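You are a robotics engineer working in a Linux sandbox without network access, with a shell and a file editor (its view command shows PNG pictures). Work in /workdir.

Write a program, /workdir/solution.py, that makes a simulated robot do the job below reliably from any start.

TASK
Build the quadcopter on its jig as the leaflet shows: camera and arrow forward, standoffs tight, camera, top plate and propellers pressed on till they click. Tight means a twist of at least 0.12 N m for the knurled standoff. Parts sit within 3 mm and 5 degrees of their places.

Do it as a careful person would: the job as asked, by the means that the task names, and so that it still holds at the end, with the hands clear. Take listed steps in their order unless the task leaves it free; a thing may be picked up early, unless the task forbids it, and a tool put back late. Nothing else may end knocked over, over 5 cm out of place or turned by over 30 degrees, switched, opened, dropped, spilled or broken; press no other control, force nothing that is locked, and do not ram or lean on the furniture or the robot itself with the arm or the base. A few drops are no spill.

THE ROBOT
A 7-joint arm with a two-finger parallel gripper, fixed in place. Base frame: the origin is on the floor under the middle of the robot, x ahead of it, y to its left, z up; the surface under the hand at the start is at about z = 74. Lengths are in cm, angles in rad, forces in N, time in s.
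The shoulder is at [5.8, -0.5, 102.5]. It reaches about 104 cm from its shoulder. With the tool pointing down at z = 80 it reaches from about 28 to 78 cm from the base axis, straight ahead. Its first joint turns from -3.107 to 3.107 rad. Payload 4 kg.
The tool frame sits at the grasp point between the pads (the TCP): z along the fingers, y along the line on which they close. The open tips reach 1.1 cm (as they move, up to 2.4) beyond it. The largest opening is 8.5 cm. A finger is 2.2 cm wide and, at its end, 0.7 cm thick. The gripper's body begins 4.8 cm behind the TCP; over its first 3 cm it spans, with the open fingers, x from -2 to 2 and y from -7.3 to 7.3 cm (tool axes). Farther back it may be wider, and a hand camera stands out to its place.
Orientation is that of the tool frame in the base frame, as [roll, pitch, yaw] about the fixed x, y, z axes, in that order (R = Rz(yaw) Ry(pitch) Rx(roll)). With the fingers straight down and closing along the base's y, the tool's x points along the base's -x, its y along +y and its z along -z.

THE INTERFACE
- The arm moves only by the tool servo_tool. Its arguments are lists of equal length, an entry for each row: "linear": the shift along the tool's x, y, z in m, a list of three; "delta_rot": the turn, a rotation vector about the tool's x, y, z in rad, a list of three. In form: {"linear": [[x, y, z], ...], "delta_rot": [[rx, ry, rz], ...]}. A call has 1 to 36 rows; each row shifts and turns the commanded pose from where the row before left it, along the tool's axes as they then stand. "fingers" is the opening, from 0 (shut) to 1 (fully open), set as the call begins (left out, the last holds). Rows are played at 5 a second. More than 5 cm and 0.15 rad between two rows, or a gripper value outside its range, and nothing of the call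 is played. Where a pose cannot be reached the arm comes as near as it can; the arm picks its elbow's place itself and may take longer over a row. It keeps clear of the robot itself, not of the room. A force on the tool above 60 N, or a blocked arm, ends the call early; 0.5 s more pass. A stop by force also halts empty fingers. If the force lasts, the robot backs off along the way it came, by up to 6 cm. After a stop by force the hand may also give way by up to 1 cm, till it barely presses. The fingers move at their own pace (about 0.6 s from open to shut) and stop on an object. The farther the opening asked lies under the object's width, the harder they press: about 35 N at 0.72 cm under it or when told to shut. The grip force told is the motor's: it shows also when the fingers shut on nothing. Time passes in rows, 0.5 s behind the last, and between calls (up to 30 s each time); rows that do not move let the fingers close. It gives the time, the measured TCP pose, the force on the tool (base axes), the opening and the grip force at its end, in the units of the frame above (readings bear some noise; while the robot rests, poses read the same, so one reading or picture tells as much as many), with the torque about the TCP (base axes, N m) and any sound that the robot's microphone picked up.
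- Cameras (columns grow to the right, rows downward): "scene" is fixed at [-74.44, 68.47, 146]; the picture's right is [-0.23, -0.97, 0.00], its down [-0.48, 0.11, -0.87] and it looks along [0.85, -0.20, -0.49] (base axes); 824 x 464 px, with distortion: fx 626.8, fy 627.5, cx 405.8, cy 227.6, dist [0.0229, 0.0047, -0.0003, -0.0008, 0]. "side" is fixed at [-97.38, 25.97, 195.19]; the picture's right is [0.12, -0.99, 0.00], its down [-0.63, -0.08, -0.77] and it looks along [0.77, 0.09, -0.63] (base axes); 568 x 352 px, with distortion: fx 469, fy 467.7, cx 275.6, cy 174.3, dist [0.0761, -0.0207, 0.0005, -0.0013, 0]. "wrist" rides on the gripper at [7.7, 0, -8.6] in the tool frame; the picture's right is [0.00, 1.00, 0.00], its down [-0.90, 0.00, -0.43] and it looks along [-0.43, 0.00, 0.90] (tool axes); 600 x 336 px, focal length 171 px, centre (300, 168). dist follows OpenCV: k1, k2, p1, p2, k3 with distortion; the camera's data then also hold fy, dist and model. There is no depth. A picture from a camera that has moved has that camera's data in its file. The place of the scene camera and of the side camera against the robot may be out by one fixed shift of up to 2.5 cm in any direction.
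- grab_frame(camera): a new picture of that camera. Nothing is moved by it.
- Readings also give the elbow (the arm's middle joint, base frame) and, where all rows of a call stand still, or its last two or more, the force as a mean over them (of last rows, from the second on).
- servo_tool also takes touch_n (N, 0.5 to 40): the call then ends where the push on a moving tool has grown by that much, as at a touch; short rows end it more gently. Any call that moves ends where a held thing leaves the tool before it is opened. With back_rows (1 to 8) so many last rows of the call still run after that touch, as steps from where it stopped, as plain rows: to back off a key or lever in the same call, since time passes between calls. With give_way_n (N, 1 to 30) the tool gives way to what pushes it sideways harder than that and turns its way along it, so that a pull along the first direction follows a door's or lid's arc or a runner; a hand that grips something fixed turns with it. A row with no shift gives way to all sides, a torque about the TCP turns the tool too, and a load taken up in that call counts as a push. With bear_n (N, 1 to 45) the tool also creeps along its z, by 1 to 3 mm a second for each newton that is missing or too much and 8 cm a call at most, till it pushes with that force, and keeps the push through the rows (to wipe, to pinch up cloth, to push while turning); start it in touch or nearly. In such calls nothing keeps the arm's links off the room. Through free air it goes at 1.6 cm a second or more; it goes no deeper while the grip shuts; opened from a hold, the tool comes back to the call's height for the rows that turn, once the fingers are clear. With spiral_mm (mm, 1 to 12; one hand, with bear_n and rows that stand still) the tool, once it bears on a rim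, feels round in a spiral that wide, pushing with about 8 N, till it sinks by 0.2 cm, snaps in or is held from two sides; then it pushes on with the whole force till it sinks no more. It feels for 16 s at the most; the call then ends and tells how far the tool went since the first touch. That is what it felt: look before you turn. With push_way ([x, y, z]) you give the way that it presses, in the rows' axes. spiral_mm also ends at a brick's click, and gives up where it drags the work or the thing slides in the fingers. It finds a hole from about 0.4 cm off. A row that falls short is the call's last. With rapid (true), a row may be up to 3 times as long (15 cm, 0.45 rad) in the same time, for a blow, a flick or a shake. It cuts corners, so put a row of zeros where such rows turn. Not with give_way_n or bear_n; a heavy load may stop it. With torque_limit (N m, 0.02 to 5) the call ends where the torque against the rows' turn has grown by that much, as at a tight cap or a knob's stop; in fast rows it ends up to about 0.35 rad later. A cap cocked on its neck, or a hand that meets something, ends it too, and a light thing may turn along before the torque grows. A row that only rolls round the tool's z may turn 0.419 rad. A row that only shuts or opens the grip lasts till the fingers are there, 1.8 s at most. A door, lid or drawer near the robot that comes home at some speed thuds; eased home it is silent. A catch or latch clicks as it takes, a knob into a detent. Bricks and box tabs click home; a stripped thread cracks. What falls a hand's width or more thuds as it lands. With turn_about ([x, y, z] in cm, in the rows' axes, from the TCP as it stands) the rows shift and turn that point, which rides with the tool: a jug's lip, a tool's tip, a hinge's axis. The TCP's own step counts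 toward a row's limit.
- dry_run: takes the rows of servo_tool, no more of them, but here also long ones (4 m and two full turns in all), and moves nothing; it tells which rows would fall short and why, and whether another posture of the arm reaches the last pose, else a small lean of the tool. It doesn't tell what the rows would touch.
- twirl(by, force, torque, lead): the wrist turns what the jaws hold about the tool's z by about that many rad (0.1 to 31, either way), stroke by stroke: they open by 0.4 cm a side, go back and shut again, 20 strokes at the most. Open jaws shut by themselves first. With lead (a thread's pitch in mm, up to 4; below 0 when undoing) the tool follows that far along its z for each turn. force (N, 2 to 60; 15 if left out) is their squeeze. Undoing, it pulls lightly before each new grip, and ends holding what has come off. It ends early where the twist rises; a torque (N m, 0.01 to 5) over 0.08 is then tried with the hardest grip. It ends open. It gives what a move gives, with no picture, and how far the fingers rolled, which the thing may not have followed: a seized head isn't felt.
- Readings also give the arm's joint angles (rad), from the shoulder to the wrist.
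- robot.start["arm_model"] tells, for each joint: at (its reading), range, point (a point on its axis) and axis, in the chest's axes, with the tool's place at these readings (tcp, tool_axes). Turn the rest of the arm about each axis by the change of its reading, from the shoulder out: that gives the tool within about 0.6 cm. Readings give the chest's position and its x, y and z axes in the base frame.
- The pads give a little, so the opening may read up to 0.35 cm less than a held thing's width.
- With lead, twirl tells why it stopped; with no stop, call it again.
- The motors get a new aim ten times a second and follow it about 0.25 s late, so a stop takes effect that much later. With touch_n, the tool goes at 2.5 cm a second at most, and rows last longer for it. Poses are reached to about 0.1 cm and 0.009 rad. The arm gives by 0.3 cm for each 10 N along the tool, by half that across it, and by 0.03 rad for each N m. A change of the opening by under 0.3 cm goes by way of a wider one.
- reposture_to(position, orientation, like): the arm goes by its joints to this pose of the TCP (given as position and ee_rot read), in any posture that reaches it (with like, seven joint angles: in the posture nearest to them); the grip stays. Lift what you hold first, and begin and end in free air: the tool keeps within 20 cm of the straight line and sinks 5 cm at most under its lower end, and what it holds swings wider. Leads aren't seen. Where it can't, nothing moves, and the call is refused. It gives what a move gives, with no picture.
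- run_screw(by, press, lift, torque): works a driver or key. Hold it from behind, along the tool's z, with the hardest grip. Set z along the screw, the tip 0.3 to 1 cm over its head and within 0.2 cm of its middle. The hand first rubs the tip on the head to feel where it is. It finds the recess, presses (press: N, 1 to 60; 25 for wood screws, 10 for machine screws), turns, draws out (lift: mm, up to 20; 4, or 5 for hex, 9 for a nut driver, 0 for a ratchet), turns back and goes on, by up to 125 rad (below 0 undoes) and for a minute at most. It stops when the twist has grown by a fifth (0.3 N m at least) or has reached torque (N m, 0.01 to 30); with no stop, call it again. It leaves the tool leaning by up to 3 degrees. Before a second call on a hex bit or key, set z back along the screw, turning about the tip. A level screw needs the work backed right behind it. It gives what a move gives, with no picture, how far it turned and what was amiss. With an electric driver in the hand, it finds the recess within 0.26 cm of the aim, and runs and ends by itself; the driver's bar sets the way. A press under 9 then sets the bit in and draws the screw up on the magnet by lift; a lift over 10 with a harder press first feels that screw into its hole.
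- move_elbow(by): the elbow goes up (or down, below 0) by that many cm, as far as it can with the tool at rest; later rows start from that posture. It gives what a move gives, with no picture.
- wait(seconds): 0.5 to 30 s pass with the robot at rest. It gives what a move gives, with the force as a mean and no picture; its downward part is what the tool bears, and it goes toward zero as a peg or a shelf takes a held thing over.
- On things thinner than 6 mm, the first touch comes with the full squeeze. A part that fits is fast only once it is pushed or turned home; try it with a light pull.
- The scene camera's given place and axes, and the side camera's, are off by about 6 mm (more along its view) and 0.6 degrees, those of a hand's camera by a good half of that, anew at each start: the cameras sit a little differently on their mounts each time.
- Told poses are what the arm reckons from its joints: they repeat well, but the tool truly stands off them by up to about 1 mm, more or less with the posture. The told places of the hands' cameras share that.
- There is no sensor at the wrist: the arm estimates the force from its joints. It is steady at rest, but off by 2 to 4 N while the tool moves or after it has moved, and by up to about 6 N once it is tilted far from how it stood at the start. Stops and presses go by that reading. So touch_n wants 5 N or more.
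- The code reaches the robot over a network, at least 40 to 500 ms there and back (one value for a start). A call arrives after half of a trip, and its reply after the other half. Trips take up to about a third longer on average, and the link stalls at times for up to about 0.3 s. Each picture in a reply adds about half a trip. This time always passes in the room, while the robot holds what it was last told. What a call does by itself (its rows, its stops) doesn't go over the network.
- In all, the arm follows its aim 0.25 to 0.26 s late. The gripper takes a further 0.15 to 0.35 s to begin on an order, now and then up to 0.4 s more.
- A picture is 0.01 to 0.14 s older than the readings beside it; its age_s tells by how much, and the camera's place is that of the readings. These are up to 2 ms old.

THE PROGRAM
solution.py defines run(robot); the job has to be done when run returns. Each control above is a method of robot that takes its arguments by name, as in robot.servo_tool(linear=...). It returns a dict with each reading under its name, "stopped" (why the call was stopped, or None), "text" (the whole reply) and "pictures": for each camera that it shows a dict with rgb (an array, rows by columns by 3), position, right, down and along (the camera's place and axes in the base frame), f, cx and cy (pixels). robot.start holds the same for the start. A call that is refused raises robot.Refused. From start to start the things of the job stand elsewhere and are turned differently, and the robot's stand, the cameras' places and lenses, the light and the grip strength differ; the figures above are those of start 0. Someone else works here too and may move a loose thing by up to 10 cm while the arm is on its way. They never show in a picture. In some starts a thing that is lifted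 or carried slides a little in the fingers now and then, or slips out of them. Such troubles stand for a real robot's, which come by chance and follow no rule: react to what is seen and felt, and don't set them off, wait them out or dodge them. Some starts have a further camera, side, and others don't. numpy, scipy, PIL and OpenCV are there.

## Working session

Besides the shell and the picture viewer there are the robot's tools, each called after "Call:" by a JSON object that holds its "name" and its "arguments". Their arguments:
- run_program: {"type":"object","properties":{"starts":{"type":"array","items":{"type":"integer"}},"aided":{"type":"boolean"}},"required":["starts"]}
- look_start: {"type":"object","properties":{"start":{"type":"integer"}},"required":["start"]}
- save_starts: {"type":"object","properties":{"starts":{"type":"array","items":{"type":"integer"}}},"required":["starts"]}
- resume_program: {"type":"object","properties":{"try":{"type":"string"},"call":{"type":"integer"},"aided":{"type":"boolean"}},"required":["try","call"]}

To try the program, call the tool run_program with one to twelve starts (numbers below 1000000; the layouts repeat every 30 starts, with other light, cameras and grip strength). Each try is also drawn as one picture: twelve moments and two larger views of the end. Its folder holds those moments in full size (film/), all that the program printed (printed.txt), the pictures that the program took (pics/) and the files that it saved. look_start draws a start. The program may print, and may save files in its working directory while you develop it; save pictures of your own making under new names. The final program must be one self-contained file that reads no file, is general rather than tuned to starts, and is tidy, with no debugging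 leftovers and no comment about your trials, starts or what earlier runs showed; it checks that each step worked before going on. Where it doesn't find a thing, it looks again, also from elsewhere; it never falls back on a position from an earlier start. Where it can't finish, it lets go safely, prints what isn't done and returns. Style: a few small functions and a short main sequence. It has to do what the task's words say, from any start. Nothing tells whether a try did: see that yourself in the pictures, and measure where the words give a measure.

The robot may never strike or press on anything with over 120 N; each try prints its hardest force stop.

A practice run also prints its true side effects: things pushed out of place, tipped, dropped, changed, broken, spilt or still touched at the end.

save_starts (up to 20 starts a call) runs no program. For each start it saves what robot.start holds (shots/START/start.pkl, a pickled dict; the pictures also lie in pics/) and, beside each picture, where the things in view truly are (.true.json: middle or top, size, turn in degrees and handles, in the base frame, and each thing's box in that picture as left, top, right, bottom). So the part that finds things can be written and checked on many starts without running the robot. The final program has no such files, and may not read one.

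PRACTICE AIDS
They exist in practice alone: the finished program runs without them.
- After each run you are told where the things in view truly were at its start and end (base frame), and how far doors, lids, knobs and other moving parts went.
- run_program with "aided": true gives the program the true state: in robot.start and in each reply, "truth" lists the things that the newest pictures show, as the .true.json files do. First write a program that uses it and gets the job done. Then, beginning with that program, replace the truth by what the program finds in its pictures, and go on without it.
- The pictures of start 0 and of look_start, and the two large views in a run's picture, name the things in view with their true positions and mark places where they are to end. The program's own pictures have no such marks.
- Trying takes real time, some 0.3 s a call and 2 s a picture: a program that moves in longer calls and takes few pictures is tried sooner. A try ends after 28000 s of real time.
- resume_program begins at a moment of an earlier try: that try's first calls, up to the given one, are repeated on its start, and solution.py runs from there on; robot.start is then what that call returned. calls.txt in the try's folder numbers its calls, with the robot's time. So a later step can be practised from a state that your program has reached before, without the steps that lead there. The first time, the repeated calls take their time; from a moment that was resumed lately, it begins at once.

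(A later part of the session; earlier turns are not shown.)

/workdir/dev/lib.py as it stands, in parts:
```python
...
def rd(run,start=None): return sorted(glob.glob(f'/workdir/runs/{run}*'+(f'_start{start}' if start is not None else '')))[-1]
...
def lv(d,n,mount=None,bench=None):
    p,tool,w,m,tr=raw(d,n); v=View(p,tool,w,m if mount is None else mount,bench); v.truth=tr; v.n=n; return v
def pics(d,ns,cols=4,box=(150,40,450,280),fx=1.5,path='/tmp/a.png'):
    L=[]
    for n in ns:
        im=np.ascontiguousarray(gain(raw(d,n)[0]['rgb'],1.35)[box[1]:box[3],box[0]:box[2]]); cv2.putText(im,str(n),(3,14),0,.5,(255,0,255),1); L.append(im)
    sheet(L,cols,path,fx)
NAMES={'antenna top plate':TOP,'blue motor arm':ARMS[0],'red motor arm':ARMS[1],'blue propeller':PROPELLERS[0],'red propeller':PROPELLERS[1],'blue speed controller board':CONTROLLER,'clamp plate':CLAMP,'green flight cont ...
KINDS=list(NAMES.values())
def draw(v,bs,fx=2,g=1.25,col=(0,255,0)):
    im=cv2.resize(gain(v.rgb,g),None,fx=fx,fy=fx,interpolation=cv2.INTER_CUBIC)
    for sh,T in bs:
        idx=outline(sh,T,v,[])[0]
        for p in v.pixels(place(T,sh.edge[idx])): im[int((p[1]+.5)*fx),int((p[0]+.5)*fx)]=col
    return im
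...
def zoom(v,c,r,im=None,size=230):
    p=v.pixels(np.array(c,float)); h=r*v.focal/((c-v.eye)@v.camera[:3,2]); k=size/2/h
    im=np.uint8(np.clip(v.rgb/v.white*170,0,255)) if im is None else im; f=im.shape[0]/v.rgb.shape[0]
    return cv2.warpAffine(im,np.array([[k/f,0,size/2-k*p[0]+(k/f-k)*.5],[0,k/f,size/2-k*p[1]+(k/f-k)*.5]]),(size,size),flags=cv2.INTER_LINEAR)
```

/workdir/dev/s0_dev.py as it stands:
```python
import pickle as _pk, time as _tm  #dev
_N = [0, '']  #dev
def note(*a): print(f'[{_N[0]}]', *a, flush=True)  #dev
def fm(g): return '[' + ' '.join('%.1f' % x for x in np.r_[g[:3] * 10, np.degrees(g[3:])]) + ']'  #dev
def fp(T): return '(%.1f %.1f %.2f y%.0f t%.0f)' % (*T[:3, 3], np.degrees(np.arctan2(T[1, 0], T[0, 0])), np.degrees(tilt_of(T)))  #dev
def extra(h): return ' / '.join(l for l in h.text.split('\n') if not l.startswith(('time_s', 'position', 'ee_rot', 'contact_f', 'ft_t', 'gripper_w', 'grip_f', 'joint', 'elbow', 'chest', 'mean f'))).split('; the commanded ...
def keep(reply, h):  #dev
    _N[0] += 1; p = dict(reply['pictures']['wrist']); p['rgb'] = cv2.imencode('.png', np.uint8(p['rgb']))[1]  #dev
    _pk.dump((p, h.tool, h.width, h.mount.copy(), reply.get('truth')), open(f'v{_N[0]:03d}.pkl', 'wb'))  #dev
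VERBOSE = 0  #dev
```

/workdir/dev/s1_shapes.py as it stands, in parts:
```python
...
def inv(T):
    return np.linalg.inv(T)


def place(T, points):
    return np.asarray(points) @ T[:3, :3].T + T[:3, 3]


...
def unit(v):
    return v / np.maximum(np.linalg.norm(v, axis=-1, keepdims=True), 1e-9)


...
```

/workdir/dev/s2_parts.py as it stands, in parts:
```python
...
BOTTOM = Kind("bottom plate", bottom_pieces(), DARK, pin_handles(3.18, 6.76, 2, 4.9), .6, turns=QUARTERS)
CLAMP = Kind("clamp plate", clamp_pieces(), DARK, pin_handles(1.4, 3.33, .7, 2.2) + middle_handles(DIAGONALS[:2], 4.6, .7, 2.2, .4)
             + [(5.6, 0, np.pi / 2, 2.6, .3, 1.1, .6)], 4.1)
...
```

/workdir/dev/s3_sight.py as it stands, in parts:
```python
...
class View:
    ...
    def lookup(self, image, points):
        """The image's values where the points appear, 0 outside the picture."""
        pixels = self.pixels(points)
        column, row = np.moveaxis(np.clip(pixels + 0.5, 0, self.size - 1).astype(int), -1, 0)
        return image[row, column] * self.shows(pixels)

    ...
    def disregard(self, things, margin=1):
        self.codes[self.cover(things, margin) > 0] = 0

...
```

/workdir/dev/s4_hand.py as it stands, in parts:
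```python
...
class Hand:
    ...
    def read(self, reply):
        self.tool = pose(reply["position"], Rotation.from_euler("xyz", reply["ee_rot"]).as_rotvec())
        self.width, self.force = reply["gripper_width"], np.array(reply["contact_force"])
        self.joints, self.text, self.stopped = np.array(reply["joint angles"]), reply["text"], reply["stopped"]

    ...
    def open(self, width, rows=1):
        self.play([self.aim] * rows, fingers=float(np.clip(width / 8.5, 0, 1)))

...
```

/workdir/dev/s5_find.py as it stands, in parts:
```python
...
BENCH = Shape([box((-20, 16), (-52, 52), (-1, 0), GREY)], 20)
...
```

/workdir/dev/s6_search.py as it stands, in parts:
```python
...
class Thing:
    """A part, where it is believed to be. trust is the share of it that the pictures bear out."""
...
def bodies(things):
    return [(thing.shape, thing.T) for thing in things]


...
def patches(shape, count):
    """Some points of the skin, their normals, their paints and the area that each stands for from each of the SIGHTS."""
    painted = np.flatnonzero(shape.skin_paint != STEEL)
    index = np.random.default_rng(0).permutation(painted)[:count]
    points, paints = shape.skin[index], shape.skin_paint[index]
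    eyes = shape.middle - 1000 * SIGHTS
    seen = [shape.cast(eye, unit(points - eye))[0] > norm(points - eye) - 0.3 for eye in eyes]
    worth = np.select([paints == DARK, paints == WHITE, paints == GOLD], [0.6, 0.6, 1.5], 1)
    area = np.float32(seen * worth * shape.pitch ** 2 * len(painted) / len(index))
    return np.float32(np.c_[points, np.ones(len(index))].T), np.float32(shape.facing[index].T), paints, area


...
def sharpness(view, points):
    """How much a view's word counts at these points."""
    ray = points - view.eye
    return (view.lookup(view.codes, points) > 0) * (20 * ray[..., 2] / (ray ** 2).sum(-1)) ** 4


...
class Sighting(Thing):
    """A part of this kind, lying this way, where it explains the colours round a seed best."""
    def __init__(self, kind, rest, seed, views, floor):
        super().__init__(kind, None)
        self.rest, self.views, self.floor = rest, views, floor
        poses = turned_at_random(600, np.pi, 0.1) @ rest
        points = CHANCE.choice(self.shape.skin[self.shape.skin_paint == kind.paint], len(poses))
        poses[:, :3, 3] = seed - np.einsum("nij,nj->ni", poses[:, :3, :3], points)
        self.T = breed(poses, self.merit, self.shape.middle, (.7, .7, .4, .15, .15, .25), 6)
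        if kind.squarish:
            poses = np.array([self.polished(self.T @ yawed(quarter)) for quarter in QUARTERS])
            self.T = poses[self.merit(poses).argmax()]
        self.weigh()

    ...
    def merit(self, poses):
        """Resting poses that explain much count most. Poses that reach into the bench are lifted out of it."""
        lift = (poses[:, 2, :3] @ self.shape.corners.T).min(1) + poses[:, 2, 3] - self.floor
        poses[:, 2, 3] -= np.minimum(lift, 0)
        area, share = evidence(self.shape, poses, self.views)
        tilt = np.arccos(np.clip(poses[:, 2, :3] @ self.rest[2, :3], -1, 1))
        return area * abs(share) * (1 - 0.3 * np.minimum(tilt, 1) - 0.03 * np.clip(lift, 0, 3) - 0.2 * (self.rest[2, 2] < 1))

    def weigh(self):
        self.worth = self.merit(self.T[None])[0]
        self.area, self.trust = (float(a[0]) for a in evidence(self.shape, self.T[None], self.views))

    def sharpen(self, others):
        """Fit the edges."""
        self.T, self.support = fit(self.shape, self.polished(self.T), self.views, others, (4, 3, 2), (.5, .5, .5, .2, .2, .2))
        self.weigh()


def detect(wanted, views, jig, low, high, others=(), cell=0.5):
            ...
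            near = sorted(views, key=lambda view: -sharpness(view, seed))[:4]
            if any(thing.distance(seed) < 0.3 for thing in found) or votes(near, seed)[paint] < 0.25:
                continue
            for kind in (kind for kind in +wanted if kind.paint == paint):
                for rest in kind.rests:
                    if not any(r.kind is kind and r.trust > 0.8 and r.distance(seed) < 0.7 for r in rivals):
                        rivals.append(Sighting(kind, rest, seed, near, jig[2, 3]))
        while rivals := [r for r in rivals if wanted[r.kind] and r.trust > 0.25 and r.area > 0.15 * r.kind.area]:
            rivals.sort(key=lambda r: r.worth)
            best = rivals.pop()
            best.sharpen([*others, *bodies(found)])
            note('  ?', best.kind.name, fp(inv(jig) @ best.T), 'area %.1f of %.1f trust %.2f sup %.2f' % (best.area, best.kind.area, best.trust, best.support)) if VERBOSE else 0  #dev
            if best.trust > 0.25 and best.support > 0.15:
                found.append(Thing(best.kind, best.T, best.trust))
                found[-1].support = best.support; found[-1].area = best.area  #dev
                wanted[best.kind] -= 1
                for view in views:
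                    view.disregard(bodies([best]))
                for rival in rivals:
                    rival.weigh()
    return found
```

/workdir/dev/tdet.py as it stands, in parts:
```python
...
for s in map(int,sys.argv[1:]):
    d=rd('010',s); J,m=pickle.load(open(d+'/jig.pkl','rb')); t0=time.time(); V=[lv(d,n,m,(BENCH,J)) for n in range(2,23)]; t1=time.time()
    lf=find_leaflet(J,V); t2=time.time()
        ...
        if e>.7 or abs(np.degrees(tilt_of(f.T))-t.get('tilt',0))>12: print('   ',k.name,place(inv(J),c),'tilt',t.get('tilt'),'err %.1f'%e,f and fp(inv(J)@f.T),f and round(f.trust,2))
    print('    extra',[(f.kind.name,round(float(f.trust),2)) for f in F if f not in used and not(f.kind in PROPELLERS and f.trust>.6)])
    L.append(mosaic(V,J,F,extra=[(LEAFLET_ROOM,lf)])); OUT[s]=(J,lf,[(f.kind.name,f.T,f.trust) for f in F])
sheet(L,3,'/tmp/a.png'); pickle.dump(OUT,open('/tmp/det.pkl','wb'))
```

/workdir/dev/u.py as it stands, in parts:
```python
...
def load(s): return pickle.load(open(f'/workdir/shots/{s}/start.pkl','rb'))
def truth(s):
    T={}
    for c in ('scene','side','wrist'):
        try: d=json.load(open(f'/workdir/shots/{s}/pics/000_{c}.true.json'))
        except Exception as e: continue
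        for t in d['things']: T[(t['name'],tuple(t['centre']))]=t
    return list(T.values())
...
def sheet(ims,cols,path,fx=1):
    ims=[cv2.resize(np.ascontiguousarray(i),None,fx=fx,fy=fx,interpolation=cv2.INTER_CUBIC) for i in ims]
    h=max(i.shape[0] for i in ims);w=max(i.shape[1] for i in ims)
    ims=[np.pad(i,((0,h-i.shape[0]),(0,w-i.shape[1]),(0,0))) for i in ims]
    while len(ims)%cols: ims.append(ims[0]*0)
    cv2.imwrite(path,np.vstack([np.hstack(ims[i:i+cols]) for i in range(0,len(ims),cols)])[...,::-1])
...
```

```bash
cd /workdir/dev; cat > t.py <<'E'
from lib import *
L=[]
for s,name,r in((0,'clamp plate',8),(6,'clamp plate',8),(4,'orange nose camera',3),(9,'orange nose camera',3)):
    d=rd('010',s); J,m=pickle.load(open(d+'/jig.pkl','rb')); V=[lv(d,n,m,(BENCH,J)) for n in range(2,23)]
    t=[t for t in truth(s) if t['name']==name][-1]; c=np.array(t['centre']); k=NAMES[name]
    near=sorted(V,key=lambda v:-sharpness(v,c))[:4]
    for kind in ([k,BOTTOM] if k is CLAMP else [k]):
      for rest in kind.rests[:3]:
        r_=Sighting(kind,rest,c,near,74); a=(r_.worth,r_.area,r_.trust); r_.sharpen([]); print(s,kind.name,fp(r_.T),np.round(a,2),np.round([r_.worth,r_.area,r_.trust,r_.support],2))
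        if kind is k and rest[2,2]==1:
            pts,f,paints,areas=patches(k.shape,200)
            for v in near:
                im=draw(v,[(k.shape,r_.T)],4); L+=[zoom(v,c,r,im,300)]
                sight=unit(place(inv(r_.T),r_.middle)-place(inv(r_.T),v.eye)); w=np.maximum(-sight@f,0)*areas[(SIGHTS@sight).argmax()]
                g=GAIN[paints,v.lookup(v.codes,place(r_.T,pts[:3].T))]; print('    ',[(p,round(float(w[paints==p].sum()),1),round(float((w*g)[paints==p].sum()),1)) for p in np.unique(paints).tolist()])
sheet(L,4,'/tmp/a.png')
E
python3 t.py
```

```text
0 clamp plate (62.5 11.7 75.27 y-12 t12) [35.21 43.38  0.86] [37.63 44.48  0.9   0.76]
     [(4, 52.9, 41.3), (5, 3.7, 3.5)]
     [(4, 47.3, 45.3), (5, 4.7, 1.5)]
     [(4, 54.7, 50.5), (5, 3.3, 2.9)]
     [(4, 33.5, 30.9), (5, 5.9, 2.0)]
0 bottom plate (62.5 11.7 75.24 y-12 t12) [40.96 44.39  0.95] [37.75 41.45  0.97  0.66]
6 clamp plate (70.4 -5.1 75.09 y-88 t14) [37.52 42.96  0.9 ] [36.73 44.03  0.9   0.77]
     [(4, 53.4, 50.7), (5, 3.7, 3.1)]
     [(4, 50.1, 47.4), (5, 4.5, 3.2)]
     [(4, 49.4, 43.3), (5, 3.8, 3.3)]
     [(4, 44.4, 26.0), (5, 3.4, -0.9)]
6 bottom plate (70.4 -5.1 75.09 y-178 t14) [35.57 41.19  0.94] [37.1  42.12  0.95  0.69]
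4 camera (36.9 -50.3 74.08 y67 t1) [2.53 3.63 0.7 ] [2.29 3.45 0.67 0.87]
     [(3, 3.8, 3.1), (4, 0.8, 0.5)]
     [(3, 3.9, 3.2), (4, 0.7, 0.5)]
     [(3, 3.6, 1.9), (4, 1.0, 0.6)]
     [(3, 5.5, 3.9), (4, 0.5, 0.1)]
4 camera (35.8 -49.9 75.21 y69 t94) [2.85 5.24 0.73] [2.47 4.83 0.66 0.71]
4 camera (37.7 -50.8 75.28 y59 t93) [1.73 3.56 0.67] [1.45 3.08 0.61 0.69]
9 camera (65.2 -6.2 74.12 y-143 t1) [3.15 4.2  0.76] [2.96 4.06 0.74 0.93]
     [(3, 3.7, 3.5), (4, 0.7, 0.5)]
     [(3, 4.7, 3.5), (4, 0.6, 0.1)]
     [(3, 5.1, 4.4), (4, 0.9, 0.3)]
     [(3, 5.0, 3.8), (4, 0.6, 0.2)]
9 camera (64.6 -5.4 75.11 y35 t84) [3.06 5.33 0.73] [2.51 4.91 0.67 0.71]
9 camera (64.6 -5.3 75.17 y-146 t85) [2.4  4.12 0.78] [1.86 3.59 0.68 0.82]
```

View /tmp/a.png

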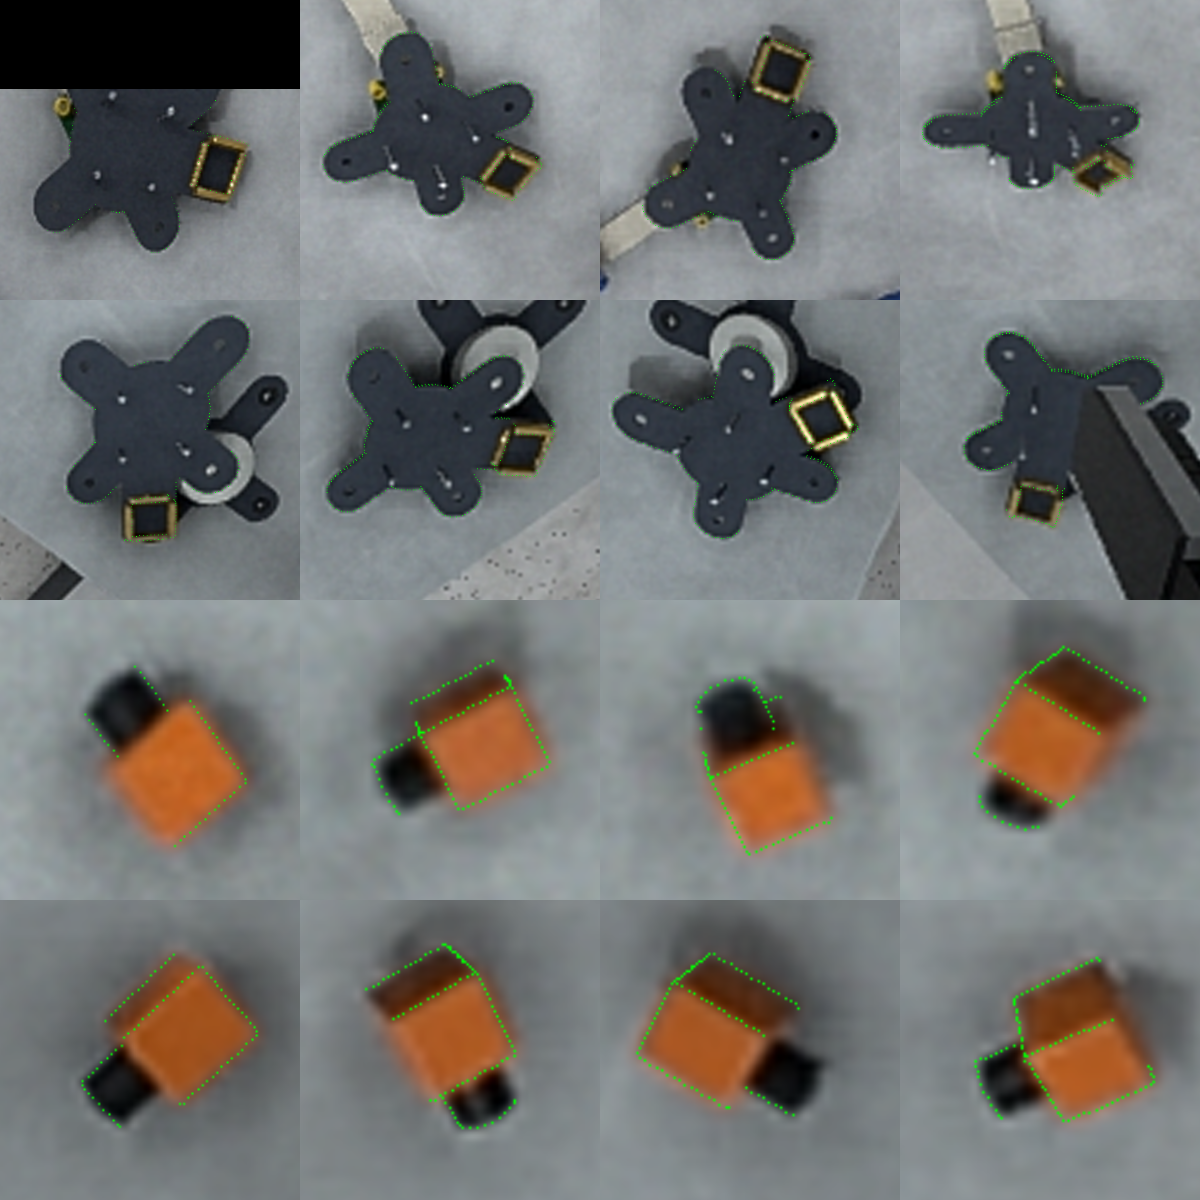

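```bash
cd /workdir/dev; python3 - <<'E'
s=open('s6_search.py').read()
s=s.replace("index = np.random.default_rng(0).permutation(painted)[:count]","index = painted[np.linspace(0, len(painted) - 1, count).astype(int)]")
s=s.replace("[0.6, 0.6, 1.5]","[0.6, 0.6, 2.5]")
s=s.replace("self.rest, self.views, self.floor = rest, views, floor","self.rest, self.views, self.floor, self.support = rest, views, floor, None")
s=s.replace("self.worth = self.merit(self.T[None])[0]","self.worth = self.merit(self.T[None])[0] * (0.4 + (0.7 if self.support is None else self.support))")
a=s.index("            rivals.sort("); b=s.index("    return found")
s=s[:a]+'''            best = max(rivals, key=lambda r: r.worth)
            if best.support is None:
                best.sharpen([*others, *bodies(found)])
                note('  ?', best.kind.name, fp(inv(jig) @ best.T), 'area %.1f of %.1f trust %.2f sup %.2f' % (best.area, best.kind.area, best.trust, best.support)) if VERBOSE else 0  #dev
                continue
            rivals.remove(best)
            if best.support > 0.15:
                found.append(Thing(best.kind, best.T, best.trust * best.support))
                wanted[best.kind] -= 1
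                for view in views:
                    view.disregard(bodies([best]))
                for rival in rivals:
                    rival.weigh()
'''+s[b:]
open('s6_search.py','w').write(s)
s=open('tdet.py').read()
s=s.replace("f.trust>.6","f.trust>.35").replace("sheet(L,3,'/tmp/a.png'); pickle.dump(OUT,open('/tmp/det.pkl','wb'))","sheet(L,3,f'/tmp/m{sys.argv[1]}.png'); pickle.dump(OUT,open(f'/tmp/det{sys.argv[1]}.pkl','wb'))")
open('tdet.py','w').write(s)
E
export OMP_NUM_THREADS=1 OPENBLAS_NUM_THREADS=1; (python3 tdet.py 0 1 2 3 4 5 > /tmp/o1 & python3 tdet.py 6 7 8 9 14 19 > /tmp/o2; wait); cat /tmp/o1 /tmp/o2; python3 -c "
import cv2,numpy as np; cv2.imwrite('/tmp/a.png',np.vstack([cv2.imread('/tmp/m0.png'),cv2.imread('/tmp/m6.png')]))"
```

```text
0 leaflet (-19.2 4.2 -0.00 y4 t0) 17 times 0.2 0.8 10.4
    red arm [22.26  5.32  1.21] tilt 96 err 0.4 (20.1 -3.2 1.37 y88 t109) 0.28
    flight controller [ 9.04 29.15  1.  ] tilt 18 err 99.0 None None
    extra []
1 leaflet (-20.3 9.7 0.00 y1 t0) 18 times 0.2 0.7 11.1
    extra []
2 leaflet (-16.0 0.7 -0.00 y-10 t0) 18 times 0.2 0.7 9.1
    extra [('red propeller', 0.21)]
3 leaflet (-18.9 0.4 0.00 y-4 t0) 18 times 0.2 0.7 10.7
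    extra []
4 leaflet (-16.4 11.9 0.00 y5 t0) 18 times 0.2 0.8 12.1
    extra []
5 leaflet (-21.4 -6.2 0.00 y11 t0) 17 times 0.2 0.8 11.7
    flight controller [ 7.75 29.27  0.78] tilt 13 err 99.0 None None
    extra []
6 leaflet (-18.1 6.5 -0.00 y-3 t0) 18 times 0.2 0.7 10.7
    extra []
7 leaflet (-21.6 -3.7 -0.00 y-1 t0) 18 times 0.2 0.7 10.1
    speed controller [ 9.15 18.29  1.84] tilt 9 err 0.5 (9.5 18.5 1.91 y-3 t32) 0.35
    extra []
8 leaflet (-18.8 4.6 -0.00 y-3 t0) 16 times 0.2 0.7 10.6
    flight controller [ 8.12 25.97  1.66] tilt 0 err 99.0 None None
    standoff [  8.16 -46.43   1.63] tilt 0 err 16.1 (16.9 -32.8 0.03 y105 t5) 0.35
    top plate [10.82 39.57  0.96] tilt 0 err 99.0 None None
    extra [('standoff', 0.35)]
9 leaflet (-18.9 -1.1 -0.00 y-1 t0) 18 times 0.2 0.8 11.9
    blue arm [-7.32  0.98  2.15] tilt 0 err 1.0 (-9.9 10.1 0.47 y-74 t6) 0.23
    extra []
14 leaflet (-19.7 -7.4 -0.00 y-17 t0) 18 times 0.2 0.9 12.6
    extra []
19 leaflet (-19.9 -12.0 0.00 y1 t0) 18 times 0.3 0.9 10.5
    extra []
```

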